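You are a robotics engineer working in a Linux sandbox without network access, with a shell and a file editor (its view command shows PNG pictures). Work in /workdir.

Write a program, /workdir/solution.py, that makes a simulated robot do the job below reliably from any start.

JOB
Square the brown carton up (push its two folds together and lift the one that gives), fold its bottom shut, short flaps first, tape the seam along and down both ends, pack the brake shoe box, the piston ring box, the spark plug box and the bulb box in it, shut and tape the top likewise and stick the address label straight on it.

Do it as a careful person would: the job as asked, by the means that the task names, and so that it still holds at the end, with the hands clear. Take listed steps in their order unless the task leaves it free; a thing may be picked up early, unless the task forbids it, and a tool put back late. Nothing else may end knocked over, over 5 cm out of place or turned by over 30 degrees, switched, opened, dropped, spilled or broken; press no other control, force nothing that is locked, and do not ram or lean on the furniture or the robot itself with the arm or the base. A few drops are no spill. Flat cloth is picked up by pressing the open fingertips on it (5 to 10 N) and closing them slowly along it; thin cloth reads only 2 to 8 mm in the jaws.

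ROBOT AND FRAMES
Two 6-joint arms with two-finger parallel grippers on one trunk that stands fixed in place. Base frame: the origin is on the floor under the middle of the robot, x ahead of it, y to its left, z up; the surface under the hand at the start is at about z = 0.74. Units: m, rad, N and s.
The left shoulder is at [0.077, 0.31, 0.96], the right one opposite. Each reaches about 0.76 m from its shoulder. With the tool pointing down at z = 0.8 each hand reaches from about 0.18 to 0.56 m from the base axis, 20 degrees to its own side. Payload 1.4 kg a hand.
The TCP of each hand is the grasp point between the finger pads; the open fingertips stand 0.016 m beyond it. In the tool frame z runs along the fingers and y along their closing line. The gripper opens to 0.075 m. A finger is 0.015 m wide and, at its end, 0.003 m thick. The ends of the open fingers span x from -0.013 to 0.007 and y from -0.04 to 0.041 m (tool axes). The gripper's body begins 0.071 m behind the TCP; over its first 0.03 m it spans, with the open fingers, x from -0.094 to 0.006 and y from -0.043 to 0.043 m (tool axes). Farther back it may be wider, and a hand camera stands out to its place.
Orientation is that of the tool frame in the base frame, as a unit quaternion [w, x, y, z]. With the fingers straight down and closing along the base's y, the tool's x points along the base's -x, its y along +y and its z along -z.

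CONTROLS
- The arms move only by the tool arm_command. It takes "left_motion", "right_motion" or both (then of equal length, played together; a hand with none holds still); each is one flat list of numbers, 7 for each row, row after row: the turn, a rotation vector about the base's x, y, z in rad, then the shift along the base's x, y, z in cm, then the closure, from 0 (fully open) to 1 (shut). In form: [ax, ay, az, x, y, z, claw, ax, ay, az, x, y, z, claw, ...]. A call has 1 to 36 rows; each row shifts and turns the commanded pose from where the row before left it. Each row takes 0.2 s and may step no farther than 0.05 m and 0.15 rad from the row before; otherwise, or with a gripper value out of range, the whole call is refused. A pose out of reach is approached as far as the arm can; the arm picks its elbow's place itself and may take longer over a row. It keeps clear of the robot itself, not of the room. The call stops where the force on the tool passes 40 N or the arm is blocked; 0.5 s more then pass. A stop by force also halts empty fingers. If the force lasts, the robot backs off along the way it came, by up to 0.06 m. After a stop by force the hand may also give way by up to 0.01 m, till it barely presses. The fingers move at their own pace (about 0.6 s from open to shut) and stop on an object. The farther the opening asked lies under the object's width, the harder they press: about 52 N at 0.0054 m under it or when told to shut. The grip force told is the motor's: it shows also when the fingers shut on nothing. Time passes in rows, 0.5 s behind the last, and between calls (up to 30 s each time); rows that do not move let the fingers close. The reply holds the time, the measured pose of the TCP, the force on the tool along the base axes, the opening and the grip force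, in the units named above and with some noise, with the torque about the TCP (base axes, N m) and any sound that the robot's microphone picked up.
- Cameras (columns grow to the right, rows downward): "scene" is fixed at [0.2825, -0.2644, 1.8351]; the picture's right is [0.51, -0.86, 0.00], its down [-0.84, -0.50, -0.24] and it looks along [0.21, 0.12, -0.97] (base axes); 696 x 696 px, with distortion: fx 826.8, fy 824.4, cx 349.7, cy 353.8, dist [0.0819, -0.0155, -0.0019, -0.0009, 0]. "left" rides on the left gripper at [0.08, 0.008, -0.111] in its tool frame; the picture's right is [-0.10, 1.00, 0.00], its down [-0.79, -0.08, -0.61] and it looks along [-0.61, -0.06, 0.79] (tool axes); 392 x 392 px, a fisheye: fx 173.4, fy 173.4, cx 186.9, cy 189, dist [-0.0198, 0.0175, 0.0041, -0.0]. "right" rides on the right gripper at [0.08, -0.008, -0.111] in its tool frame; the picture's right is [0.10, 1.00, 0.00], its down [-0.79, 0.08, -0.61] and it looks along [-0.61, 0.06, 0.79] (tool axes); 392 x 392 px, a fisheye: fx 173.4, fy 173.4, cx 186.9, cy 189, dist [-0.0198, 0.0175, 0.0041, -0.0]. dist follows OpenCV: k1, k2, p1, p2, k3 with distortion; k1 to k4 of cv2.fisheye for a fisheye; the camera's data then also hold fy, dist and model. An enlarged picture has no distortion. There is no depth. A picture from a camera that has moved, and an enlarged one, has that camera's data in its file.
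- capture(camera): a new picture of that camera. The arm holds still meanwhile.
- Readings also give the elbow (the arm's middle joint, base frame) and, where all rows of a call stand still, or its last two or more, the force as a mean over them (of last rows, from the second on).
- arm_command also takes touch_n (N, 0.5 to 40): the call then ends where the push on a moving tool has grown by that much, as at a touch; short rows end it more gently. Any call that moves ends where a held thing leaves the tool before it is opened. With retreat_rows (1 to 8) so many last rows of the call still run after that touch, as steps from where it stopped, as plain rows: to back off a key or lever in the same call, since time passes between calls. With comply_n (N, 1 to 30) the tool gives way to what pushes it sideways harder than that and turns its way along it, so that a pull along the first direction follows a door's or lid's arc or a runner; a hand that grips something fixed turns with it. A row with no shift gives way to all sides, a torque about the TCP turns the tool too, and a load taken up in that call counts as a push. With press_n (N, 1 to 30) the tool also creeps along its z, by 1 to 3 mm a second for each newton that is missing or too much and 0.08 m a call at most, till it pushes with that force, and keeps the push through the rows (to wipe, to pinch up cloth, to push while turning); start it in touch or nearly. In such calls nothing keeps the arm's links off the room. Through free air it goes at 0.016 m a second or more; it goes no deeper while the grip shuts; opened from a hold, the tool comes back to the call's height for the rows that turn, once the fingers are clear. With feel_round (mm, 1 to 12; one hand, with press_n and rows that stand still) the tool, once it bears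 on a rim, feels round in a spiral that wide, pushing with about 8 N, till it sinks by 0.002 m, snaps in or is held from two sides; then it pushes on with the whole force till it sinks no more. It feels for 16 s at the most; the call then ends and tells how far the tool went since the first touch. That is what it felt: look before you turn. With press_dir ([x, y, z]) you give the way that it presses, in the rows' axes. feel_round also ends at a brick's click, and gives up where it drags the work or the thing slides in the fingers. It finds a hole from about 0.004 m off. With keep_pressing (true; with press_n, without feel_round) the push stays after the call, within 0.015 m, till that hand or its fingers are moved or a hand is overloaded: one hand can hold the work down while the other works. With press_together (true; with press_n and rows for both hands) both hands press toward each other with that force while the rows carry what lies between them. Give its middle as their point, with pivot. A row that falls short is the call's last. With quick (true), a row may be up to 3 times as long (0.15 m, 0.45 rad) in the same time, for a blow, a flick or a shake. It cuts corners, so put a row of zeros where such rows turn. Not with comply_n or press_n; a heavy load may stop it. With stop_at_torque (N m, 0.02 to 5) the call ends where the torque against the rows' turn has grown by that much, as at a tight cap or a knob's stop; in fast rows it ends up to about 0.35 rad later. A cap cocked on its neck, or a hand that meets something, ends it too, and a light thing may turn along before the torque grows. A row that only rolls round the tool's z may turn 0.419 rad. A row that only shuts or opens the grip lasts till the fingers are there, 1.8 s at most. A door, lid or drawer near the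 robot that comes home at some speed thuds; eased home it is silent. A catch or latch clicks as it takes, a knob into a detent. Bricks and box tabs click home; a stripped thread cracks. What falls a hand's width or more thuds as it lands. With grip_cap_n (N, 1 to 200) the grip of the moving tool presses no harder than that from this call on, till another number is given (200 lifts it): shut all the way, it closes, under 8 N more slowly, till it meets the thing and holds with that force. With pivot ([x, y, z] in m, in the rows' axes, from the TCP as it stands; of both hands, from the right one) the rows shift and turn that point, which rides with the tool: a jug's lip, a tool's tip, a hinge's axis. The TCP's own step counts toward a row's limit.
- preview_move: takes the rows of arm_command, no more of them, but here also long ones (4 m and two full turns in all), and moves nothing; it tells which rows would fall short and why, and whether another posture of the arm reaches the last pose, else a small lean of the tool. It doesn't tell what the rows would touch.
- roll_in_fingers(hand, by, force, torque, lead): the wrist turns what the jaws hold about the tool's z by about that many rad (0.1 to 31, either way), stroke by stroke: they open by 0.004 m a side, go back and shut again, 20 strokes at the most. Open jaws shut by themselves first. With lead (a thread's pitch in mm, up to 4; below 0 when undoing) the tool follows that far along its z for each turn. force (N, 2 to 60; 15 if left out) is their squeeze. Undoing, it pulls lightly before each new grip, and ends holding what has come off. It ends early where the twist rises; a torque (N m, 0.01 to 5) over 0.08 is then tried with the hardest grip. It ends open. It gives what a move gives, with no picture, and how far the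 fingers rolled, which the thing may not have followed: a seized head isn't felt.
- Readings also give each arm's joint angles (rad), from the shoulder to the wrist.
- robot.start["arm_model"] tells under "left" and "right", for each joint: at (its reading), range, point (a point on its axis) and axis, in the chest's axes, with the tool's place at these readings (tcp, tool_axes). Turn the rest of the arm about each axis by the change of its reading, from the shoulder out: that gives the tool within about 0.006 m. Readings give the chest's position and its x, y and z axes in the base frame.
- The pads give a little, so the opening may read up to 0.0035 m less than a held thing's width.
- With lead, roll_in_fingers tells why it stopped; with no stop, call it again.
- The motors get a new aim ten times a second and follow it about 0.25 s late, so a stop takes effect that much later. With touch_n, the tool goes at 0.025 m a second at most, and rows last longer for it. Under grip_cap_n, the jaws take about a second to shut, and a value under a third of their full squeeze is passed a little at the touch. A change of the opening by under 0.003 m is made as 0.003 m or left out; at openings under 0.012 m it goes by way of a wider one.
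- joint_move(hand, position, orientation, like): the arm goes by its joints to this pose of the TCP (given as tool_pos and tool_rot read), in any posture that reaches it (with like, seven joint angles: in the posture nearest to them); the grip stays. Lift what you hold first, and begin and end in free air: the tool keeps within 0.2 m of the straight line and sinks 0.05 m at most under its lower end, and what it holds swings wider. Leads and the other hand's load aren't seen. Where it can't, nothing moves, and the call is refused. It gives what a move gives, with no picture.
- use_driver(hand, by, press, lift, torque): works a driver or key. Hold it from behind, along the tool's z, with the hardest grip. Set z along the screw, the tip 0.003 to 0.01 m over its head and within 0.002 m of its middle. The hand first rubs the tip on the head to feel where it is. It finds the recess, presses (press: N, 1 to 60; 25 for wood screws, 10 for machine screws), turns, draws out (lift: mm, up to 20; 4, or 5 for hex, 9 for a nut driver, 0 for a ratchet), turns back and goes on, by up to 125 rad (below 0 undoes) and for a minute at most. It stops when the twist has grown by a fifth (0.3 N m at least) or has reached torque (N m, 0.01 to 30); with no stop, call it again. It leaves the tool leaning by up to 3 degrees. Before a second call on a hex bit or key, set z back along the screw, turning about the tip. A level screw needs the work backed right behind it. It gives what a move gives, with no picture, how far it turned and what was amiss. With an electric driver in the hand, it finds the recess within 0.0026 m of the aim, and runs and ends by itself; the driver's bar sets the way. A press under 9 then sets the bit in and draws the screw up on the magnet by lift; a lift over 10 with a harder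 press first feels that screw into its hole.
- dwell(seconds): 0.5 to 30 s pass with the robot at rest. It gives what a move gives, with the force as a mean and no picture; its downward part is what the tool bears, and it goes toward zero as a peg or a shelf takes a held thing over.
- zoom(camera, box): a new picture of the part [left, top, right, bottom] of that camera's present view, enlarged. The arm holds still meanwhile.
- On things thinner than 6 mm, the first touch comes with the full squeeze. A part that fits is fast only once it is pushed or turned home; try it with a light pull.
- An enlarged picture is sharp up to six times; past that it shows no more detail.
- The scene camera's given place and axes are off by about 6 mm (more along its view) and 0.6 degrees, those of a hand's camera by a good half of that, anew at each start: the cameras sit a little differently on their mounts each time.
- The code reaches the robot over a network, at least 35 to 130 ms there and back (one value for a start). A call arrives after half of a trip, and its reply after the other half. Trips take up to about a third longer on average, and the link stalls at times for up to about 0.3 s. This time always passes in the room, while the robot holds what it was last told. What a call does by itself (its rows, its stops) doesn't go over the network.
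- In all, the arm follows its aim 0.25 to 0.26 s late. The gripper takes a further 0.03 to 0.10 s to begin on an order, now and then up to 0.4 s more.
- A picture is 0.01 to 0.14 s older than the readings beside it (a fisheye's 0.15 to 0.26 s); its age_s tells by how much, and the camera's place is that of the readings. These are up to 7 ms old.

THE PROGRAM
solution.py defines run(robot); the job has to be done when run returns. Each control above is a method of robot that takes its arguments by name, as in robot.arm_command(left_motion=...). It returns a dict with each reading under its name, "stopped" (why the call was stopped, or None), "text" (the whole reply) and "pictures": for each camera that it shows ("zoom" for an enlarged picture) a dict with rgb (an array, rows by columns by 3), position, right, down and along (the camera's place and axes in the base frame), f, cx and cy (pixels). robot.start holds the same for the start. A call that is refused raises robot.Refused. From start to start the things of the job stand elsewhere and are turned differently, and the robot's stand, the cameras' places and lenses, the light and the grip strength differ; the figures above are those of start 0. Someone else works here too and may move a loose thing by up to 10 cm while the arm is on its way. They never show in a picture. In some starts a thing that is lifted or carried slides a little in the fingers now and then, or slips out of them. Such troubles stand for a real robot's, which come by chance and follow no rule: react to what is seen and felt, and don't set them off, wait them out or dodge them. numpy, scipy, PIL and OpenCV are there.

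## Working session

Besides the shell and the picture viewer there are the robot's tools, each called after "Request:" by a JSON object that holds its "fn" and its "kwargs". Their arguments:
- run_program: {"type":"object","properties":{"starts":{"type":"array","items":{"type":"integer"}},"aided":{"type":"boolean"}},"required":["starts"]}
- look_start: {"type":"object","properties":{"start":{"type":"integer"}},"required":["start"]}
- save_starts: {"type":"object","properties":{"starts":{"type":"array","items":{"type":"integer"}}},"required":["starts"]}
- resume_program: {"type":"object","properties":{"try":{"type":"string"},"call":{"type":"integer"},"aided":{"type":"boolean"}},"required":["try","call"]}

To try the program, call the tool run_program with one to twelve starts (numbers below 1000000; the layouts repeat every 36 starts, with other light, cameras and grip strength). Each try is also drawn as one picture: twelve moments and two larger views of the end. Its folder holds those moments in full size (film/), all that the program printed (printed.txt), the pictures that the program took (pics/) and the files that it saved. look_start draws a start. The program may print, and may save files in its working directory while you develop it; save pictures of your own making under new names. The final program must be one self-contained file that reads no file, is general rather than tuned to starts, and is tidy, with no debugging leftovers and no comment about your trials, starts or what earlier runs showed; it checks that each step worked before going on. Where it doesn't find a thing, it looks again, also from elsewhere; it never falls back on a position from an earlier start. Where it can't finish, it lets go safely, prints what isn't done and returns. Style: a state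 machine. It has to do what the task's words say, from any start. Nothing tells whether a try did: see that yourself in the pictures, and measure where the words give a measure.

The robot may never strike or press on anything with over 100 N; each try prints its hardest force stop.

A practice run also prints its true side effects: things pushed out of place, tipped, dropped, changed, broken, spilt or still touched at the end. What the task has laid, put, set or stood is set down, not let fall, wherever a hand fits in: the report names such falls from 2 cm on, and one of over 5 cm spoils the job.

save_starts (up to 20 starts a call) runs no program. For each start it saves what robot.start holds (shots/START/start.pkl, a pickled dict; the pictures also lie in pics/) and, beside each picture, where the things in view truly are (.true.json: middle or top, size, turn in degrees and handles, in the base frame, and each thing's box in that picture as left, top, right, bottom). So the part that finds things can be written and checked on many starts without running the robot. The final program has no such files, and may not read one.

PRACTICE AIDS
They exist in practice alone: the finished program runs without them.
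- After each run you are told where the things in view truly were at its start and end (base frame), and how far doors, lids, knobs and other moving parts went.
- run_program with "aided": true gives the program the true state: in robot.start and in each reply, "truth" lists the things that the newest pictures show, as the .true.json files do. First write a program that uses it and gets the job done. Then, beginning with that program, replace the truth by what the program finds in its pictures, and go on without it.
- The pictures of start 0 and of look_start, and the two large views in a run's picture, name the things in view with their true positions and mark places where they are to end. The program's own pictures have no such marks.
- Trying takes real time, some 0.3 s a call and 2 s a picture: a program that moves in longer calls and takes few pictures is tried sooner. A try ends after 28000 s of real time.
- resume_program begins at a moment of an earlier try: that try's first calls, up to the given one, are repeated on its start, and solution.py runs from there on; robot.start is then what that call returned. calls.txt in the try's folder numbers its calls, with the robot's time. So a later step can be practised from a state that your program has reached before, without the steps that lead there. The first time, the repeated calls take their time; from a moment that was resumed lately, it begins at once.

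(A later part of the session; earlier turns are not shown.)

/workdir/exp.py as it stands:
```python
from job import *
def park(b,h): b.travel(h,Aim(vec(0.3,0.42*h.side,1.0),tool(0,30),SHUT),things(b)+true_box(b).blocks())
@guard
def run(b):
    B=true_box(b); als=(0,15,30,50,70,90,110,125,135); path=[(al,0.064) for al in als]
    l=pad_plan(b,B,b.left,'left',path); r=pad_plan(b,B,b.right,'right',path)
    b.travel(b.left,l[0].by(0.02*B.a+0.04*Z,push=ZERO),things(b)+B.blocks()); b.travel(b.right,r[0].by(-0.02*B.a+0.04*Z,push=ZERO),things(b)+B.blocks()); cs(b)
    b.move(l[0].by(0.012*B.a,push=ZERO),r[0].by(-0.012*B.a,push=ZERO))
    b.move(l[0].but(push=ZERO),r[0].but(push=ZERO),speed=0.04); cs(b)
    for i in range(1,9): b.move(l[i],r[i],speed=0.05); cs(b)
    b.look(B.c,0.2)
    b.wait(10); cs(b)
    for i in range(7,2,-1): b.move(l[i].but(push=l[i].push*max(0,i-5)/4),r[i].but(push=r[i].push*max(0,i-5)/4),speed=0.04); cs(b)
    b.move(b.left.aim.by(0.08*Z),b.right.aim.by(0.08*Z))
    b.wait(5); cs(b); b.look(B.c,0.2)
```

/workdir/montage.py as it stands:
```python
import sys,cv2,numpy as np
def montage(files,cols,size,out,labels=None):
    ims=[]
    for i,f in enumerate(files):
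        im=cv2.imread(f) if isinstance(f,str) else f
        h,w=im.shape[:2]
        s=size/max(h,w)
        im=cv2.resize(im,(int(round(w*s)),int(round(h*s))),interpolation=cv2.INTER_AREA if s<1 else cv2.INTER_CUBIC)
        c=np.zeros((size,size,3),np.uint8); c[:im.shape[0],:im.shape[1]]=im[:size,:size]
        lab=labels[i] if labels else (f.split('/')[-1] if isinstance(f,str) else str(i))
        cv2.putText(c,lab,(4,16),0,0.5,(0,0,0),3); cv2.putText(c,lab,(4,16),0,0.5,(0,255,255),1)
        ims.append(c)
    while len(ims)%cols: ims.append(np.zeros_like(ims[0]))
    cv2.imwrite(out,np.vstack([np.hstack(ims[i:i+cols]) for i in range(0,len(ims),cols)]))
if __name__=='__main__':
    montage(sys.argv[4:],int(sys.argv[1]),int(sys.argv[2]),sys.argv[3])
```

```bash
cd /workdir; ls; wc -l arm.py dev.py job.py exp.py; cat mk.sh last.sh; cat arm.py
```

```text
arm.py
dev.py
exp.py
job.py
kin.py
last.sh
mk.sh
montage.py
old
pics
plot.py
rect.py
runs
s1.py
shots
solution.py
start0
stiff.py
tmp
  438 arm.py
  106 dev.py
   78 job.py
   15 exp.py
  637 total
#!/bin/bash
# concatenates the given modules into solution.py
python3 - "$@" <<'P'
import sys,re
out=[]
for f in sys.argv[1:]:
    s=open(f).read()
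    s=s.split("if __name__=='__main__':")[0]
    s=re.sub(r'^from (kin|lib|dev|vis|arm|job|eye) import \*\n','',s,flags=re.M)
    out.append(s)
src='import json,time\n'+'\n'.join(out)
compile(src,'solution.py','exec')
open('solution.py','w').write(src)
P
#!/bin/bash
cd /workdir; d=$(ls -dt runs/* | head -1); echo $d $(tail -1 $d/calls.txt); grep -v "^ *$" $d/out.txt | python3 -c "
import sys,re
t=sys.stdin.read().replace('\n   C ',' C'); t=re.sub(r' +',' ',t); t=t.replace('[ ','[').replace('( ','(')
print('\n'.join(l[:240] for l in t.strip().split('\n')[-${3:-60}:]))"
rm -f tmp/a.png; f=$(ls $d/pics/*.png 2>/dev/null | grep -v '/000_' | tail -n ${4:-6}); [ -n "$f" ] && python3 montage.py ${1:-3} ${2:-500} tmp/a.png $f; true
import numpy as np
from scipy.spatial.transform import Rotation

# --------------------------------------------------------------------------
# Geometry
# --------------------------------------------------------------------------
X, Y, Z = np.eye(3)
ZERO = np.zeros(3)
TABLE = 0.74


class Trouble(Exception):
    """A step did not work out."""


def vec(*numbers):
    return np.array(numbers, float)


def norm(v):
    return float(np.linalg.norm(v))


def unit(v):
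    return np.asarray(v, float) / norm(v)


def sin(degrees):
    return np.sin(np.radians(degrees))


def cos(degrees):
    return np.cos(np.radians(degrees))


def wrap(degrees, period=360.0):
    return (degrees + period / 2) % period - period / 2


def heading(degrees):
    return vec(cos(degrees), sin(degrees), 0)


def bearing(v):
    return float(np.degrees(np.arctan2(v[1], v[0])))


def about(axis, radians):
    """The matrix of a turn about a unit axis, or a stack of them for many angles."""
    x, y, z = axis
    k = np.array([[0, -z, y], [z, 0, -x], [-y, x, 0]])
    radians = np.asarray(radians)[..., None, None]
    return np.eye(3) + np.sin(radians) * k + (1 - np.cos(radians)) * (k @ k)


def rot(axis, degrees):
    return about(unit(axis), np.radians(degrees))


def turned(rotvec):
    return about(unit(rotvec), norm(rotvec)) if norm(rotvec) > 1e-12 else np.eye(3)


def rotvec(matrix):
    return Rotation.from_matrix(matrix).as_rotvec()


def frame(z, x):
    """The axes whose z is given and whose x lies as near to x as it can."""
    z = unit(z)
    x = unit(x - z * (x @ z))
    return np.column_stack([x, np.cross(z, x), z])


def tool(azimuth, tilt, roll=0.0):
    """Fingers down, raised by tilt toward azimuth and rolled about themselves."""
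    return rot(Z, azimuth) @ rot(Y, -tilt) @ frame(-Z, -X) @ rot(Z, roll)


# --------------------------------------------------------------------------
# The arms
# --------------------------------------------------------------------------
JOINT_LOW = vec(-2.583, -1.536, 0.30, -1.536, 0.035, -2.059)
JOINT_HIGH = vec(3.019, 2.059, 3.054, 1.536, 3.107, 2.059)
STIFFNESS = vec(80, 80, 80, 10, 10, 10)                    # N m / rad
DEAD_BAND = vec(0.006, 0.019, 0.017, 0.018, 0.013, 0.012)  # rad, from friction
DROOP = vec(0, -0.003, -0.003, 0, 0, 0)                    # rad
TIP = vec(-0.002, 0, 0.016)                                # the fingertips, tool axes
OPEN, SHUT = 0.0, 1.0
FINGER_BALLS = np.array(    # x, y, z, radius in tool axes, with the jaws shut
    [(x, side * r, z, r) for side in (1, -1)
     for x, z, r in ((-0.003, 0.011, 0.004), (-0.004, -0.008, 0.007), (-0.003, -0.035, 0.009),
                     (-0.035, -0.025, 0.007), (-0.065, -0.055, 0.007))])
HAND_BALLS = np.array(
    [(x, y, z, 0.008) for x in (-0.088, -0.044, 0.0) for y in (-0.037, 0, 0.037) for z in (-0.078, -0.098)]
    + [(0.03, 0, -0.125, 0.012), (0.055, 0, -0.125, 0.014), (0.08, 0, -0.111, 0.02),
       (-0.044, 0, -0.125, 0.035), (-0.044, 0, -0.166, 0.038), (-0.044, 0, -0.2, 0.038)])
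NOTHING = np.zeros((0, 4))


def closure(width):
    return float(np.clip(1 - width / 0.075, 0, 1))


def opening(grip):
    return 0.075 * (1 - grip)


class Hand:
    """One arm: its kinematics, what it was last told and what it reads."""

    def __init__(self, name):
        self.name = name
        self.side = 1 if name == 'left' else -1
        self.base = vec(0.06, 0.3 * self.side, 0.96)
        self.q = None                 # joint angles as read
        self.width = None             # opening as read
        self.sent = None              # commanded position and axes
        self.aim = None               # where it is meant to be
        self.sense = np.zeros(6)      # the way each joint last slid
        self.trim = np.zeros(6)       # learnt correction of the command
        self.load = (0.0, ZERO)       # weight and centre of what it carries
        self.carried = NOTHING        # balls that stand in for what it carries
        self.other = None

    def chain(self, q):
        """Position and axes of the tool, and each joint's point and axis (for one q or many)."""
        s = self.side
        steps = ((0.02, 0, 0), (0, 0, 0.264), (0.245, 0, 0.06), (0.074, 0, 0),
                 (0, 0, 0), (0.1663, 0, -0.044))
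        axes = (-s * Z, Y, Y, Y, s * Z, -s * X)
        q = q - vec(0, 0, np.pi / 2, 0, np.pi / 2, 0)
        p, R, points, ways = self.base + 0 * q[..., :3], np.eye(3), [], []
        for i, (axis, step) in enumerate(zip(axes, steps)):
            R = R @ about(axis, q[..., i])
            points.append(p)
            ways.append(R @ axis)
            p = p + R @ step
        return p, R @ np.column_stack([-Z, Y, X]), np.stack(points, -2), np.stack(ways, -2)

    def solve(self, p, R):
        """Joint angles for one pose or many, limits aside; too far a pose gives a stretched arm."""
        x, z = R[..., 0], R[..., 2]
        d = p - 0.1663 * z - 0.044 * x - self.base
        azimuth = np.arctan2(d[..., 1], d[..., 0])
        out = about(Z, azimuth) @ X
        aside = np.clip(z[..., 1] * out[..., 0] - z[..., 0] * out[..., 1], -1, 1)
        pitch = np.arctan2(-z[..., 2], (z * out).sum(-1))
        r, h = (d * out).sum(-1) - 0.02 - 0.074 * np.cos(pitch), d[..., 2] + 0.074 * np.sin(pitch)
        upper, fore = 0.264, np.hypot(0.245, 0.06)
        bend = np.arccos(np.clip((r * r + h * h - upper ** 2 - fore ** 2) / (2 * upper * fore), -1, 1))
        q2 = np.arctan2(r, h) - np.arctan2(fore * np.sin(bend), upper + fore * np.cos(bend))
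        q3 = bend + np.arctan2(0.06, 0.245)
        q4 = wrap(pitch - q2 - q3 + np.pi / 2, 2 * np.pi)
        x0 = -np.sin(pitch)[..., None] * out - np.cos(pitch)[..., None] * Z
        q6 = -self.side * np.arctan2((x * np.cross(z, x0)).sum(-1), (x * x0).sum(-1))
        return np.stack([-self.side * azimuth, q2, q3, q4, np.pi / 2 + self.side * np.arcsin(aside), q6], -1)

    def balls(self, q, width):
        """Centres and radii of balls that stand in for forearm, hand and fingers."""
        p, R, joints, _ = self.chain(q)
        fingers = FINGER_BALLS + np.outer(np.sign(FINGER_BALLS[:, 1]), vec(0, width / 2, 0, 0))
        own = np.vstack([fingers, HAND_BALLS, self.carried])
        elbow, wrist = joints[..., 2:3, :], joints[..., 3:4, :]
        arm = elbow + vec(0, 0.25, 0.5, 0.75, 1)[:, None] * (wrist - elbow)
        centres = p[..., None, :] + own[:, :3] @ np.swapaxes(R, -1, -2)
        return np.concatenate([centres, arm], -2), np.r_[own[:, 3], 0.05, 0.045, 0.04, 0.04, 0.04]

    def gaps(self, q, blocks, width=0.0, table=TABLE):
        """The least gap to the table, the other arm and the blocks, for one q or many."""
        centres, radii = self.balls(q, width)
        others, their_radii = self.other.balls(self.other.q, self.other.width)
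        apart = np.linalg.norm(centres[..., 1::3, None, :] - others[1::2], axis=-1)
        gaps = [(centres[..., 2] - radii).min(-1) - table,
                (apart - radii[1::3, None] - their_radii[1::2]).min((-1, -2)) - 0.02]
        return np.min(gaps + [(block.distance(centres) - radii).min(-1) for block in blocks], axis=0)

    def route(self, goal, blocks, margin=0.03):
        """Joint angles by way of which the arm gets to the goal with room to spare."""
        ends = np.array([self.angles(self.aim), self.angles(goal)])
        width = max(self.width, opening(goal.grip if goal.grip is not None else self.aim.grip))
        at_ends = self.gaps(ends, blocks, width)
        chance = np.random.default_rng(0)
        best, spread = ends[0] + vec(1, 2)[:, None] / 3 * (ends[1] - ends[0]), 0.0
        for spread in (0.0, 0.25, 0.5, 0.25, 0.12):
            vias = best + spread * chance.normal(size=(100 if spread else 1, 2, 6)) * vec(1, 1, 1, 1, 1, 0.4)
            vias = np.clip(np.concatenate([best[None], vias]), JOINT_LOW + 0.05, JOINT_HIGH - 0.05)
            knots = np.concatenate([0 * vias[:, :1] + ends[0], vias, 0 * vias[:, :1] + ends[1]], 1)
            q = np.concatenate([np.linspace(knots[:, i], knots[:, i + 1], 9, axis=1) for i in range(3)], 1)
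            strides = np.linalg.norm(np.diff(q, axis=1, prepend=q[:, :1]) * vec(4, 4, 4, 2, 2, 1) / 10, axis=-1)
            gone = np.cumsum(strides, 1)
            wanted = np.minimum(margin, np.minimum(at_ends[0] + 0.2 * gone, at_ends[1] + 0.2 * (gone[:, -1:] - gone)))
            lack = np.maximum(wanted - self.gaps(q, blocks, width) - 0.003, 0).max(1)
            pick = np.argmin(gone[:, -1] + 50 * lack)
            best = vias[pick]
            if spread == 0 and lack[pick] == 0:
                break
        if lack[pick] > margin:
            raise Trouble('there is no free way for the %s hand' % self.name)
        return best

    def aim_at(self, q, grip=None):
        p, R = self.chain(q)[:2]
        return Aim(p + R @ TIP, R, grip)

    def angles(self, aim):
        return self.solve(aim.point - aim.R @ aim.at, aim.R)

    def command(self, aim):
        """The joint command under which the soft arm holds this aim, friction aside."""
        q = self.angles(aim)
        p, R, points, ways = self.chain(q)
        weight, centre = self.load
        torque = (np.cross(aim.point - points, aim.push) + aim.twist
                  + np.cross(p + R @ centre - points, weight * Z))
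        return q + (torque * ways).sum(1) / STIFFNESS + DROOP

    def room(self, *aims):
        """How far, in degrees, the joints stay from their limits at these aims."""
        qs = np.array([q for aim in aims for q in (self.angles(aim), self.command(aim))])
        return float(np.degrees(np.minimum(qs - JOINT_LOW, JOINT_HIGH - qs).min()))

    @property
    def R(self):
        return self.chain(self.q)[1]

    def point(self, at=TIP):
        """Where a point that rides with the tool is read to be."""
        p, R = self.chain(self.q)[:2]
        return p + R @ at


class Aim:
    """A pose of a hand, given by the place of the tool's point `at`, and its push there."""

    def __init__(self, point, R, grip=None, push=ZERO, at=TIP, twist=ZERO):
        self.point, self.R, self.grip = np.asarray(point, float), R, grip
        self.push, self.at, self.twist = push, at, twist

    def but(self, **changes):
        return Aim(**{**vars(self), **changes})

    def by(self, shift, **changes):
        return self.but(point=self.point + shift, **changes)

    def about(self, at):
        """The same pose, told by another point of the tool."""
        point = self.point + self.R @ (at - self.at)
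        return self.but(point=point, at=at, twist=self.twist + np.cross(self.point - point, self.push))

    def toward(self, other, share):
        a = self.about(other.at)
        mixed = {k: getattr(a, k) + share * (getattr(other, k) - getattr(a, k))
                 for k in ('point', 'push', 'twist')}
        return other.but(R=turned(share * rotvec(other.R @ a.R.T)) @ a.R, **mixed)


class Arms:
    """Moves both hands along lists of aims, making up for their softness and friction."""

    def __init__(self, robot):
        self.robot = robot
        self.left, self.right = self.hands = Hand('left'), Hand('right')
        self.left.other, self.right.other = self.right, self.left
        self.read(robot.start)
        for hand in self.hands:
            self.restart(hand, OPEN)

    def read(self, reply):
        for hand in self.hands:
            if hand.name + '_tool_pos' in reply:
                w, x, y, z = reply[hand.name + '_tool_rot']
                hand.q = hand.solve(np.array(reply[hand.name + '_tool_pos']),
                                    Rotation.from_quat([x, y, z, w]).as_matrix())
                hand.width = reply[hand.name + '_gripper_width']
        return reply

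    @staticmethod
    def restart(hand, grip):
        """After a stop the command lies where the hand is."""
        hand.sent = hand.chain(hand.q)[:2]
        hand.aim = Aim(hand.point(), hand.R, grip)
        hand.sense, hand.trim = np.zeros(6), np.zeros(6)

    def move(self, left=None, right=None, speed=0.12, rate=40.0, hold=0, free=0, **options):
        """Each hand goes through its aims, both in step (m/s, degrees/s); the first `free` by the joints."""
        plans = {hand: aims if isinstance(aims, list) else [aims]
                 for hand, aims in zip(self.hands, (left, right)) if aims is not None}
        steps = {hand: [] for hand in plans}
        for i in range(max(map(len, plans.values()))):
            legs = {}
            for hand, aims in plans.items():
                a, b = steps[hand][-1] if i else hand.aim, aims[min(i, len(aims) - 1)]
                legs[hand] = a, b.but(grip=a.grip) if b.grip is None else b
            count = max(self.rows_for(a, b, speed, rate) for a, b in legs.values())
            for hand, (a, b) in legs.items():
                qa, qb = hand.angles(a), hand.angles(b)
                for share in np.arange(1, count + 1) / count:
                    step = a.toward(b, share)
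                    if i < free:
                        p, step.R = hand.chain(qa + share * (qb - qa))[:2]
                        step.point = p + step.R @ step.at
                    steps[hand].append(step)
        commands = {hand: self.commands(hand, steps[hand]) for hand in plans}
        self.play({hand: c + c[-1:] * hold for hand, c in commands.items()}, **options)

    @staticmethod
    def rows_for(a, b, speed, rate):
        a = a.about(b.at)
        seconds = max(norm(b.point - a.point) / speed, np.degrees(norm(rotvec(b.R @ a.R.T))) / rate,
                      norm(b.push - a.push) / 15)
        return max(1, int(np.ceil(seconds / 0.2 - 1e-6)))

    @staticmethod
    def commands(hand, steps):
        """Joint commands that lead each joint by its dead band the way it is to slide."""
        commands, before = [], hand.angles(hand.aim)
        for step in steps:
            q = hand.angles(step)
            hand.sense = np.clip(hand.sense + (q - before) / 0.002, -1, 1)
            commands.append((hand.command(step) + hand.sense * DEAD_BAND + hand.trim, step.grip))
            before = q
        hand.aim = steps[-1]
        return commands

    def play(self, commands, **options):
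        rows = {hand: [] for hand in commands}
        for entries in zip(*commands.values()):
            shifts = {}
            for hand, (q, grip) in zip(commands, entries):
                p, R = hand.chain(np.clip(q, JOINT_LOW + 0.004, JOINT_HIGH - 0.004))[:2]
                shifts[hand] = rotvec(R @ hand.sent[1].T), p - hand.sent[0], grip
                hand.sent = p, R
            parts = 1 + int(max(max(norm(turn) / 0.145, norm(shift) / 0.048) for turn, shift, _ in shifts.values()))
            for hand, (turn, shift, grip) in shifts.items():
                rows[hand] += [[*(turn / parts), *(100 * shift / parts), grip]] * parts
        for first in range(0, len(next(iter(rows.values()))), 36):
            motions = {hand.name + '_motion': [float(x) for row in rows[hand][first:first + 36] for x in row]
                       for hand in rows}
            reply = self.read(self.robot.arm_command(**motions, **options))
            why = reply['stopped'] or next((key for key in reply if 'out of reach' in key), None)
            if why:
                for hand in rows:
                    self.restart(hand, motions[hand.name + '_motion'][-1])
                raise Trouble('a move was cut short: ' + why[:90])

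    def settle(self, *hands):
        """In free air, takes out what is left between the aim and the readings."""
        commands = {}
        for hand in hands:
            error = hand.angles(hand.aim) - hand.q
            hand.sense = np.where(abs(error) > 0.15 * DEAD_BAND, np.sign(error), hand.sense)
            hand.trim = hand.trim + error
            commands[hand] = [(hand.command(hand.aim) + hand.sense * DEAD_BAND + hand.trim, hand.aim.grip)] * 2
        self.play(commands)

    def go(self, hand, *aims, **options):
        self.move(**{hand.name: list(aims)}, **options)

    def travel(self, hand, goal, blocks, *then, **options):
        """Round the blocks to the goal, and from there straight on through further aims."""
        vias = [hand.aim_at(q, goal.grip) for q in hand.route(goal, blocks)]
        self.go(hand, *vias, goal, *then, free=3, **{'speed': 0.25, 'rate': 60, **options})

    def shift(self, hand, by, **options):
        self.go(hand, hand.aim.by(by), **options)

    def grip(self, hand, grip, **options):
        self.go(hand, hand.aim.but(grip=grip), hold=3, **options)


# --------------------------------------------------------------------------
# Choosing how to hold a hand
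# --------------------------------------------------------------------------
class Block:
    """A box in the room."""

    def __init__(self, centre, size, R=np.eye(3)):
        self.centre, self.size, self.R = np.asarray(centre, float), np.asarray(size, float), R

    def distance(self, points):
        d = abs((points - self.centre) @ self.R) - self.size / 2
        return np.linalg.norm(np.maximum(d, 0), axis=-1) + np.minimum(d.max(-1), 0)

    def moved(self, centre, turn=np.eye(3)):
        return Block(centre, self.size, turn @ self.R)


def merit(hand, aims, blocks=(), room=20.0, gap=0.02, table=TABLE):
    """1 where joints and hand have all the room asked for at every aim, below 0 where they have none.

    The aims may hold stacks of candidate poses; blocks is one list for all aims, or a list for each.
    """
    lists = blocks if blocks and isinstance(blocks[0], list) else [blocks] * len(aims)
    joints = free = 1.5
    for aim, near in zip(aims, lists):
        q = hand.angles(aim)
        joints = np.minimum(joints, np.degrees(np.minimum(q - JOINT_LOW, JOINT_HIGH - q).min(-1)) / room)
        free = np.minimum(free, hand.gaps(q, near, opening(aim.grip or 0), table) / gap)
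    return np.minimum(joints, free) + 0.05 * (joints + free)


def cone(axis, toward, leans, swings, rolls):
    """A stack of tool axes that lean from axis toward a direction swung about it, in several rolls."""
    stack = []
    for lean in leans:
        for swing in swings if lean else swings[:1]:
            side = rot(axis, swing) @ unit(toward - axis * (toward @ axis))
            base = frame(cos(lean) * axis + sin(lean) * side, sin(lean) * axis - cos(lean) * side)
            stack.append(base @ rot(Z, np.array(rolls)))
    return np.concatenate(stack)


def choose(hand, aims, stacks, blocks, steady=1.0, **wishes):
    """Gives each aim the axes from its stack that leave most room and need least turning.

    Returns the aims and the worst merit among them.
    """
    stacks = stacks if isinstance(stacks, list) else [stacks] * len(aims)
    lists = blocks if blocks and isinstance(blocks[0], list) else [blocks] * len(aims)
    total, before, trail = 0.0, None, []
    for aim, stack, near in zip(aims, stacks, lists):
        q = hand.angles(aim.but(R=stack))
        keep = np.argsort(np.maximum(JOINT_LOW - q, q - JOINT_HIGH).max(1))
        keep = keep[:max(20, int(((q > JOINT_LOW) & (q < JOINT_HIGH)).all(1).sum()))]
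        q, scores = q[keep], merit(hand, [aim.but(R=stack[keep])], near, **wishes)
        source = None
        if before is not None:
            costs = total + steady * ((q[:, None] - before) ** 2).sum(-1)
            source, total = costs.argmin(1), costs.min(1)
        total, before = total + np.exp(-3 * np.maximum(scores, -3)), q
        trail.append((stack[keep], scores, source))
    pick, chosen, worst = int(np.argmin(total)), [], np.inf
    for aim, (stack, scores, source) in zip(aims[::-1], trail[::-1]):
        chosen.insert(0, aim.but(R=stack[pick]))
        worst = min(worst, scores[pick])
        pick = pick if source is None else source[pick]
    return chosen, worst
```

```bash
cd /workdir; cat dev.py; cat job.py; cat exp.py
```

```text
from arm import *
import pickle,glob,os,sys
np.set_printoptions(precision=3,suppress=True,linewidth=170)
def print(*a):
    with open('out.txt','a') as f: f.write(' '.join(str(x).replace('array','').replace('np.float64','') for x in a)+'\n')
def mm(v): return np.round(np.asarray(v)*1000).astype(int)
def project(pic,P):
    d=np.atleast_2d(P)-pic['position']; x=d@pic['right'];y=d@pic['down'];z=d@pic['along']
    m=pic.get('model'); fy=pic.get('fy',pic['f'])
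    if m=='fisheye':
        r=np.hypot(x,y)+1e-12; t=np.arctan2(r,z); k=pic['dist']; td=t*(1+k[0]*t**2+k[1]*t**4+k[2]*t**6+k[3]*t**8); a,b=x/r*td,y/r*td
    else:
        a,b=x/z,y/z
        if m=='radial':
            k1,k2,p1,p2,k3=pic['dist']; r2=a*a+b*b; g=1+k1*r2+k2*r2*r2+k3*r2**3
            a,b=a*g+2*p1*a*b+p2*(r2+2*a*a),b*g+p1*(r2+2*b*b)+2*p2*a*b
    return np.column_stack([pic['cx']+pic['f']*a,pic['cy']+fy*b])
def plain(o):
    if isinstance(o,Aim): return ('Aim',vars(o))
    return o
class Dev(Arms):
    def __init__(s,robot):
        s.T={}; s.mem={}; s.n=-1; s.cam=robot.start.get('pictures',{}).get('scene'); s.seen=[]; s.quiet=False
        super().__init__(robot); s.L,s.Rt=s.left,s.right
        if s.clock>0:
            best=[]
            for f in sorted(glob.glob('/workdir/runs/*/log.pkl'),key=os.path.getmtime)[::-1][:60]:
                with open(f,'rb') as fh:
                    while fh.peek(1):
                        e=pickle.load(fh)
                        if abs(e['t']-s.clock)<31: best.append((np.abs(np.array(e['q'])-[h.q for h in s.hands]).max()+0.01*abs(e['t']-s.clock),len(best),f,e))
            d,_,f,e=min(best); print('resumed',f[14:-8],e['n'],'dt %.2f d %.3f'%(e['t']-s.clock,d))
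            s.T={**e['T'],**s.T}; s.mem=e['mem']; s.n=e['n']; s.cam=e['cam']
            for h,d in zip(s.hands,e['h']):
                h.sent,h.sense,h.trim,h.load=d[:4]; h.aim=Aim(**d[4])
                if len(d)>5: h.carried=d[5]
    def read(s,r):
        s.n+=1
        if 'clock' in r: s.clock=r['clock']
        if 'left_force' in r: s.last=r
        for t in r.get('truth',[]): s.T[t['name'].replace('brown carton ','')]=t
        s.seen=[t['name'].replace('brown carton ','') for t in r.get('truth',[])]
        extra=[l for l in r.get('text','').split('\n') if 'sound' in l or 'heard' in l or 'thud' in l]
        if extra: print('  note',extra)
        return super().read(r)
    def log(s):
        with open('log.pkl','ab') as f:
            pickle.dump(dict(t=s.clock,n=s.n,T=s.T,seen=s.seen,mem=s.mem,q=[h.q for h in s.hands],cam=s.cam and {k:v for k,v in s.cam.items() if k!='rgb'},h=[(h.sent,h.sense,h.trim,h.load,vars(h.aim),h.carried) for h in s.hands]),f)
    def play(s,commands,**o):
        for h,c in commands.items():
            q=np.array([x[0] for x in c]); ov=np.maximum(JOINT_LOW-q,q-JOINT_HIGH).max(0)
            if ov.max()>0.02: print('  !limit',h.name,np.round(np.degrees(np.maximum(ov,0))))
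        try: super().play(commands,**o)
        except Trouble as e: print('  STOP',e)
        s.log()
        if not s.quiet: s.show(*commands)
    def F(s,h): return np.array(s.last[h.name+'_force'])
    def show(s,*hs):
        print('#%d'%s.n,*['| %s %s e%s r%s F%s%s'%(h.name[0],mm(h.point(h.aim.at)),mm(h.point(h.aim.at)-h.aim.point),np.round(np.degrees(rotvec(h.R@h.aim.R.T))).astype(int),np.round(s.F(h)).astype(int),' w%.1f'%(h.width*1000) if 0.0005<h.width<0.074 else '') for h in hs])
    def snap(s,cam='scene'):
        p=s.read(s.robot.capture(camera=cam))['pictures'][cam]
        if cam=='scene': s.cam=p
        s.log(); return p
    def wait(s,t): s.read(s.robot.dwell(seconds=t)); s.log()
    def look(s,P,half=0.2,cam='scene'):
        if cam=='scene':
            if s.cam is None: s.snap()
            c=s.cam
        else:
            h=getattr(s,cam); R=h.R; sg=h.side
            c=dict(position=h.point(vec(.08,.008*sg,-.111)),right=R@[-.1*sg,1,0],down=R@[-.79,-.08*sg,-.61],along=R@[-.61,-.06*sg,.79],f=173.4,cx=190,cy=190,model='fisheye',dist=[0,0,0,0])
        u,v=project(c,P)[0]; W=696 if cam=='scene' else 392
        a=min(W/2,half*c['f']/norm(np.array(P)-c['position'])); u=np.clip(u,a,W-a); v=np.clip(v,a,W-a)
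        r=s.read(s.robot.zoom(camera=cam,box=[int(u-a),int(v-a),int(u+a),int(v+a)]))['pictures']['zoom']; s.log(); return r
def guard(f):
    def run(robot):
        import traceback
        try: f(Dev(robot))
        except Exception: print(traceback.format_exc()[-700:])
    return run
def cpose(b):
    """middle of the front wall, carton axes (u,t,n), opening angle"""
    th=[b.T[n]['now'] if n!='back wall' else 180-b.T[n]['now'] for n in ('left wall','right wall','back wall') if n in b.seen] or [b.T['left wall']['now']]
    t=th[0]; e=vec(cos(t),0,sin(t)); m=vec(-sin(t),0,cos(t)); A=vec(-.12,0,.00175); B=A+.24*X
    M={'brown carton':('centre',0*X),'left wall':('centre',A+.085*e+.00175*m),'right wall':('centre',B+.085*e-.00175*m),'back wall':('centre',A+.17*e+.12*X+.00175*Z)}
    for s,nm in ((-1,'bottom'),(1,'top')):
        M['front %s flap'%nm]=('pivot',s*.0507*Y); M['back %s flap'%nm]=('pivot',M['back wall'][1]+s*.0507*Y)
        for k in ('left','right'): M['%s %s flap'%(k,nm)]=('pivot',M[k+' wall'][1]+s*.0468*Y)
    ns=[n for n in M if n in b.seen]; P=np.array([M[n][1] for n in ns]); Q=np.array([b.T[n][M[n][0]] for n in ns])
    if len(ns)<3: print('  !cpose few',ns)
    R=Rotation.align_vectors(Q-Q.mean(0),P-P.mean(0))[0].as_matrix()
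    return Q.mean(0)-R@P.mean(0),R,t
def cmid(b):
    O,R,t=cpose(b); return O+R@vec(.085*cos(t),0,.00175+.085*sin(t)),R
def cs(b):
    O,R,t=cpose(b); print('   C',mm(cmid(b)[0]),('u',np.round(R[:,0],2),'t',np.round(R[:,1],2)) if 0.01<abs(R[2,1])<0.9995 else 'yaw %.0f'%bearing(R[:,0]),'th %.1f'%t,' '.join('%s=%d%s'%(''.join(w[0] for w in n.split()[:2]),t['now'],'' if n in b.seen else '?') for n,t in sorted(b.T.items()) if 'flap' in n and abs(t['now'])>1.5),[n for n in b.seen if 'tape' in n and 'gun' not in n] or '')


def things(b,*skip):
    out=[Block((0,0,0.85),(0.12,0.3,0.3)),Block((0.80,-0.165,0.87),(0.2,0.42,0.27))]
    for n,t in b.T.items():
        if n in skip or not (n.endswith('box') or n in('label feeder','red tape gun') or 'leaflet' in n or 'sheet' in n): continue
        out.append(Block(t['centre'],t['size'],rot(Z,t['yaw'])))
    return out
def tube(b,size=(0.247,0.274,0.177)):
    c,R=cmid(b); return Block(c,size,R)
from dev import *
def roll_path(c,Rc,edge,yaw,slant,side,off,lead=12,reach=0.137):
    """c,Rc: lying tube (Rc=[u,t,n], t away from the robot); edge: where the far lower edge ends"""
    E=vec(0,reach,-0.0885); H=vec(0,-0.0507,0.0868); P=vec(off,-0.137+0.016,0.0868)
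    Rt=frame(vec(sin(slant),cos(slant),0),side*vec(cos(slant),-sin(slant),0))
    e0=c+Rc@E; out=[]; y0=bearing(Rc[:,1])
    for phi,k,dz,ld in ((0,0,0,0),(10,0.1,0.004,8),(22,0.5,0.008,10),(34,0.9,0.006,12),(45,1,0.0,12),(57,1,-0.004,10),(70,1,-0.004,2),(80,1,-0.002,-6),(90,1,0,-16)):
        R=rot(Z,y0+k*(yaw-y0))@np.column_stack([-Y,X,Z])@rot(X,-phi); e=e0+k*(edge-e0)+dz*Z
        F=R@rot(X,-ld); h=e+R@(H-E)
        out.append((Aim(h+F@(P-H),F@rot(X,-12*(phi==0))@Rt,SHUT,at=ZERO),Block(e-R@E,vec(0.247,0.274,0.177),R)))
    return out
def stand_up(b,edge,yaw=0):
    c,Rc=cmid(b); h=b.left
    opts=[(s,sd,o) for s in (20,30,40) for sd in (1,-1) for o in (-0.06,-0.03,0)]
    def score(a):
        p=roll_path(c,Rc,edge,yaw,*a); return merit(h,[x[0] for x in p])+2*a[2]
    a=max(opts,key=score); print(a,'%.2f'%score(a)); p=[x[0] for x in roll_path(c,Rc,edge,yaw,*a)]
    print([round(h.room(x)) for x in p])
    g=p[0].but(grip=closure(0.04)); pre=g.by(-0.06*Rc[:,1])
    b.travel(h,pre,things(b)+[tube(b)],g); cs(b); b.grip(h,SHUT); cs(b)
    for x in p[1:]: b.go(h,x,speed=0.1,rate=30); cs(b)
    b.grip(h,closure(0.04)); cs(b)
    b.shift(h,-0.05*h.aim.R[:,2]+0.02*Z); cs(b)

HALF={'left':0.12,'right':0.12,'near':0.085,'far':0.085}
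CARD,FLAP=0.0035,0.086
class Box:
    """A carton that stands: middle on the table, bearing of its forward axis, height of the long flaps' creases"""
    def __init__(s,xy,yaw,rim):
        s.c=vec(xy[0],xy[1],rim); s.f=heading(yaw); s.a=np.cross(Z,s.f); s.angle=dict.fromkeys(HALF,0.0)
        s.R=np.column_stack([s.f,s.a,Z])
    def out(s,k): return {'left':s.a,'right':-s.a,'near':-s.f,'far':s.f}[k]
    def crease(s,k): return s.c+HALF[k]*s.out(k)-(0.004*Z if HALF[k]>0.1 else 0)
    def axes(s,k,al):
        o=s.out(k); return cos(al)*Z-sin(al)*o, cos(al)*o+sin(al)*Z
    def on(s,k,al,r,off=0.0,side=0.0):
        d,n=s.axes(k,al); return s.crease(k)+r*d+(CARD+off)*n+side*np.cross(Z,s.out(k))
    def blocks(s,**angles):
        out=[]
        for k,al in {**s.angle,**angles}.items():
            o=s.out(k); e=np.cross(Z,o); w=0.17 if HALF[k]>0.1 else 0.24; cr=s.crease(k); h=cr[2]-TABLE
            out.append(Block(cr+CARD/2*o-h/2*Z,(CARD,w,h),np.column_stack([o,e,Z])))
            if al is not None:
                d,n=s.axes(k,al); out.append(Block(s.on(k,al,FLAP/2,-CARD/2),(CARD,w,FLAP),np.column_stack([n,e,d])))
        return out
def true_box(b):
    c,R=cmid(b); up='bottom' if R[2,1]<0 else 'top'; n=R[:,2]; sg=np.sign(n[0])
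    B=Box(c,bearing(n*sg),c[2]+0.0507)
    lr=('left','right') if R[1,0]<0 else ('right','left'); nf=('front','back') if sg>0 else ('back','front')
    for k,nm in zip(('left','right','near','far'),lr+nf): B.angle[k]=b.T['%s %s flap'%(nm,up)]['now']
    return B
def moment(k,al): return (0.15+0.25*np.radians(al))*(1 if HALF[k]>0.1 else 1.4)
def fold_plan(b,B,h,k,path,side=0.0,others=lambda al:{}):
    o=B.out(k); aims=[Aim(B.on(k,al,r,0.012,side),None,SHUT) for al,r in path]
    st=cone(-Z,-o,(0,15,30,45,60),range(-75,76,25),range(0,360,20))
    stacks=[st[st[:,:,2]@-B.axes(k,al)[1]>0.45] for al,r in path]
    aims,m=choose(h,aims,stacks,[things(b)+B.blocks(**{k:al},**others(al)) for al,r in path],gap=0.015)
    print(h.name,k,'m%.2f'%m,[(np.round(a.R[:,2],1),np.round(a.R[:,0],1)) for a in (aims[0],aims[-1])])
    return [a.but(point=B.on(k,al,r,0.002,side),push=-moment(k,al)/r*B.axes(k,al)[1]) for a,(al,r) in zip(aims,path)]


def pad_plan(b,B,h,k,path,w=0.034,others=lambda al:{},sides=(0,)):
    o=B.out(k); st=cone(-Z,-o,(0,12,24,36,48,60),range(-180,180,30),range(0,360,15)); res=[]
    for s in (1,-1):
      for side in sides:
        aims=[];stacks=[]
        for al,r in path:
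            n=B.axes(k,al)[1]; aims.append(Aim(B.on(k,al,r,0.012,side),None,closure(w),at=vec(-0.003,s*w/2,0.016)))
            pad=s*st[:,:,1]@n; along=-st[:,:,2]@n
            stacks.append(st[(pad>np.interp(al,[30,75],[0.55,-0.15]))&(along>0.35)])
        res.append(choose(h,aims,stacks,[things(b)+B.blocks(**{k:al},**others(al)) for al,r in path],gap=0.015)+(s,side))
    aims,m,s,side=max(res,key=lambda x:x[1])
    print(h.name,k,'m%.2f'%m,s,side,[(np.round(a.R[:,2],1),np.round(a.R[:,1],1)) for a in (aims[0],aims[3],aims[-1])])
    out=[]
    for a,(al,r) in zip(aims,path):
        ps=np.interp(al,[0,50,90,135],[50,0,0,-30]); F=moment(k,al)/(r*sin(ps+al))
        out.append(a.but(point=B.on(k,al,r,0.001,side),push=-F*(cos(ps)*Z+sin(ps)*o)))
    return out
from job import *
def park(b,h): b.travel(h,Aim(vec(0.3,0.42*h.side,1.0),tool(0,30),SHUT),things(b)+true_box(b).blocks())
@guard
def run(b):
    B=true_box(b); als=(0,15,30,50,70,90,110,125,135); path=[(al,0.064) for al in als]
    l=pad_plan(b,B,b.left,'left',path); r=pad_plan(b,B,b.right,'right',path)
    b.travel(b.left,l[0].by(0.02*B.a+0.04*Z,push=ZERO),things(b)+B.blocks()); b.travel(b.right,r[0].by(-0.02*B.a+0.04*Z,push=ZERO),things(b)+B.blocks()); cs(b)
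    b.move(l[0].by(0.012*B.a,push=ZERO),r[0].by(-0.012*B.a,push=ZERO))
    b.move(l[0].but(push=ZERO),r[0].but(push=ZERO),speed=0.04); cs(b)
    for i in range(1,9): b.move(l[i],r[i],speed=0.05); cs(b)
    b.look(B.c,0.2)
    b.wait(10); cs(b)
    for i in range(7,2,-1): b.move(l[i].but(push=l[i].push*max(0,i-5)/4),r[i].but(push=r[i].push*max(0,i-5)/4),speed=0.04); cs(b)
    b.move(b.left.aim.by(0.08*Z),b.right.aim.by(0.08*Z))
    b.wait(5); cs(b); b.look(B.c,0.2)
```

View /workdir/start0/pics/000_scene.png

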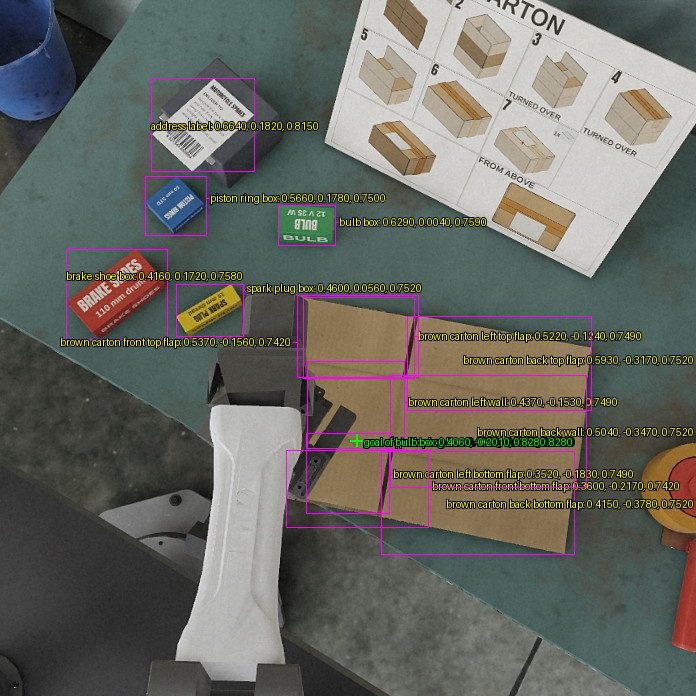

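```bash
cd /workdir; ls runs | tail -8; ls runs/037_start20 runs/037_start20/film; ./last.sh 3 500 60 4; ls pics tmp old
```

```text
030_start20
031_start20
032_start20
033_start20
034_start20
035_start20
036_start20
037_start20
runs/037_start20:
calls.txt
film
film.png
log.pkl
out.txt
pics
printed.txt
solution.py

runs/037_start20/film:
00_77s.png
01_83s.png
02_83s.png
03_89s.png
04_94s.png
05_94s.png
06_108s.png
07_108s.png
08_116s.png
09_122s.png
10_122s.png
11_128s.png
runs/037_start20 64 127.8 s zoom
resumed 033_start20 41 dt 0.00 d 0.007
left left m0.58 1 0 [(([0.2, -0.3, -0.9]), ([0. , 0.9, -0.4])), (([0.2, -0.3, -0.9]), ([0.3, 0.9, -0.3])), (([0. , -0.4, -0.9]), ([1., 0., -0.]))]
right right m0.57 -1 0 [(([0.2, 0.4, -0.9]), ([-0.1, 0.9, 0.4])), (([0.2, 0.4, -0.9]), ([-0.3, 0.9, 0.3])), (([0.1, 0.2, -1. ]), ([-1. , 0.2, -0.1]))]
#42 | l [378 -20 1025] e[1 1 -1] r[1 -1 -1] F[-5 4 -5] w33.8
#43 | r [388 -313 1031] e[7 -3 4] r[-1 -2 1] F[3 -2 3] w34.1 C[379 -165 876] yaw -89 th 89.0 
#44 | l [373 -24 979] e[-3 5 -8] r[2 2 0] F[7 -4 2] w33.8 | r [377 -301 985] e[-5 1 -2] r[0 1 0] F[5 -3 2] w34.1
#45 | l [378 -39 991] e[1 1 4] r[0 0 0] F[-6 4 -4] w33.8 | r [381 -290 987] e[0 0 0] r[0 0 0] F[4 -1 3] w34.1 C[379 -167 876] yaw -89 th 88.8 
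#46 | l [377 -53 984] e[-1 5 -1] r[1 0 0] F[-4 8 -1] w33.8 | r [380 -276 983] e[-1 -3 -3] r[-1 0 0] F[4 -4 5] w34.1 C[380 -167 876] yaw -89 th 88.8 lb=11 rb=10 
#47 | l [376 -59 977] e[-1 14 -4] r[3 1 0] F[-5 9 1] w33.8 | r [380 -267 978] e[0 -9 -2] r[-2 0 0] F[4 -5 6] w34.1 C[380 -167 876] yaw -89 th 88.8 lb=19 rb=20 
#48 | l [375 -66 963] e[-2 26 -5] r[5 2 3] F[-4 9 4] w34.7 | r [379 -252 962] e[-2 -13 -5] r[-3 1 -1] F[3 -2 8] w34.1 C[380 -167 876] yaw -89 th 88.8 lb=32 rb=41 
#49 | l [376 -68 963] e[-1 36 14] r[4 3 9] F[-1 7 17] w36.0 | r [381 -246 957] e[1 -19 8] r[-4 -1 -6] F[1 -3 13] w36.3 C[380 -167 876] yaw -89 th 88.7 lb=32 rb=48 
 STOP a move was cut short: right hand out of reach, approached as far as the arm can
#50 | l [390 -82 974] e[0 0 0] r[0 0 0] F[2 2 23] w37.5 | r [388 -224 948] e[0 0 0] r[0 0 0] F[1 3 17] w39.7 C[394 -167 876] yaw -89 th 88.7 lb=27 rb=57 
 STOP a move was cut short: right hand out of reach, approached as far as the arm can
#51 | l [397 -85 972] e[0 0 0] r[0 0 0] F[1 3 20] w38.1 | r [395 -223 946] e[0 0 0] r[0 0 0] F[1 2 16] w39.7 C[401 -167 874] yaw -89 th 88.7 lb=29 rb=58 
 STOP a move was cut short: left hand out of reach, approached as far as the arm can
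#52 | l [404 -85 967] e[0 0 0] r[0 0 0] F[-2 3 25] w40.3 | r [401 -219 936] e[0 0 0] r[0 0 0] F[0 4 15] w40.3 C[407 -167 873] yaw -89 th 88.7 bt=18 lb=29 rb=63 
 STOP a move was cut short: stopped in row 4 (left hand): the arm was blocked (hand on the other arm); the commanded p
#53 | l [418 -87 982] e[0 0 0] r[0 0 0] F[-1 2 3] w33.2 | r [418 -217 943] e[0 0 0] r[0 0 0] F[-2 0 2] w34.7 C[415 -172 874] yaw -91 th 85.3 bb=-5 bt=17 lb=26 rb=65 C[414 -172 875] yaw -91 th 85.5 bb=-4 bt=16 lb=26 rb=65 
 STOP a move was cut short: stopped in row 15 (left hand): the arm was blocked (hand on the other arm); the commanded 
#56 | l [431 -88 982] e[0 0 0] r[0 0 0] F[-2 0 4] w38.1 | r [432 -208 939] e[0 0 0] r[0 0 0] F[1 0 3] w36.6 C[423 -169 875] ('u', ([-0.07, -1. , -0. ]), 't', ([-0.03, 0. , -1. ])) th 82.4 bb=-16 bt=16 fb=-1 lb=28 rb=69 
 STOP a move was cut short: left hand out of reach, approached as far as the arm can
#57 | l [428 -87 979] e[0 0 0] r[0 0 0] F[-9 10 16] w37.5 | r [432 -209 937] e[0 0 0] r[0 0 0] F[4 2 13] w36.0 C[424 -169 874] yaw -95 th 81.2 bb=-20 bt=17 fb=-2 lb=27 rb=70 
 STOP a move was cut short: left hand out of reach, approached as far as the arm can
#58 | l [428 -87 979] e[0 0 0] r[0 0 0] F[-8 10 15] w37.8 | r [432 -208 937] e[0 0 0] r[0 0 0] F[5 3 13] w36.0 C[424 -168 874] yaw -95 th 81.1 bb=-20 bt=17 fb=-2 lb=27 rb=70 
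#59 | l [322 -146 884] e[-56 -42 -65] r[-21 6 -23] F[5 -4 8] w33.8 | r [305 -239 905] e[-75 -13 -44] r[7 13 21] F[4 1 3] w34.1 C[320 -201 876] yaw -108 th 88.9 bb=-7 bt=17? ft=7 lb=122 rb=108 
#60 | l [307 -126 889] e[-71 -34 -79] r[-23 5 -21] F[4 -7 3] w33.8 | r [290 -240 914] e[-91 -1 -53] r[17 13 20] F[-4 3 0] w34.1 C[311 -183 874] yaw -101 th 87.6 bb=-8 bt=17? lb=117 rb=107 
 !limit left [0. 0. 5. 4. 0. 0.]
 STOP a move was cut short: right hand out of reach, approached as far as the arm can
#61 | l [289 -122 942] e[0 0 0] r[0 0 0] F[1 -2 0] w33.8 | r [282 -233 974] e[0 0 0] r[0 0 0] F[-1 1 -3] w34.1 C[311 -168 874] yaw -100 th 87.8 bb=-7 bt=17? lb=84 lt=1 rb=59
old:
dev.py
kin.py

pics:

tmp:
a.png
b.png
m0.png
m1.png
m2.png
t.py
```

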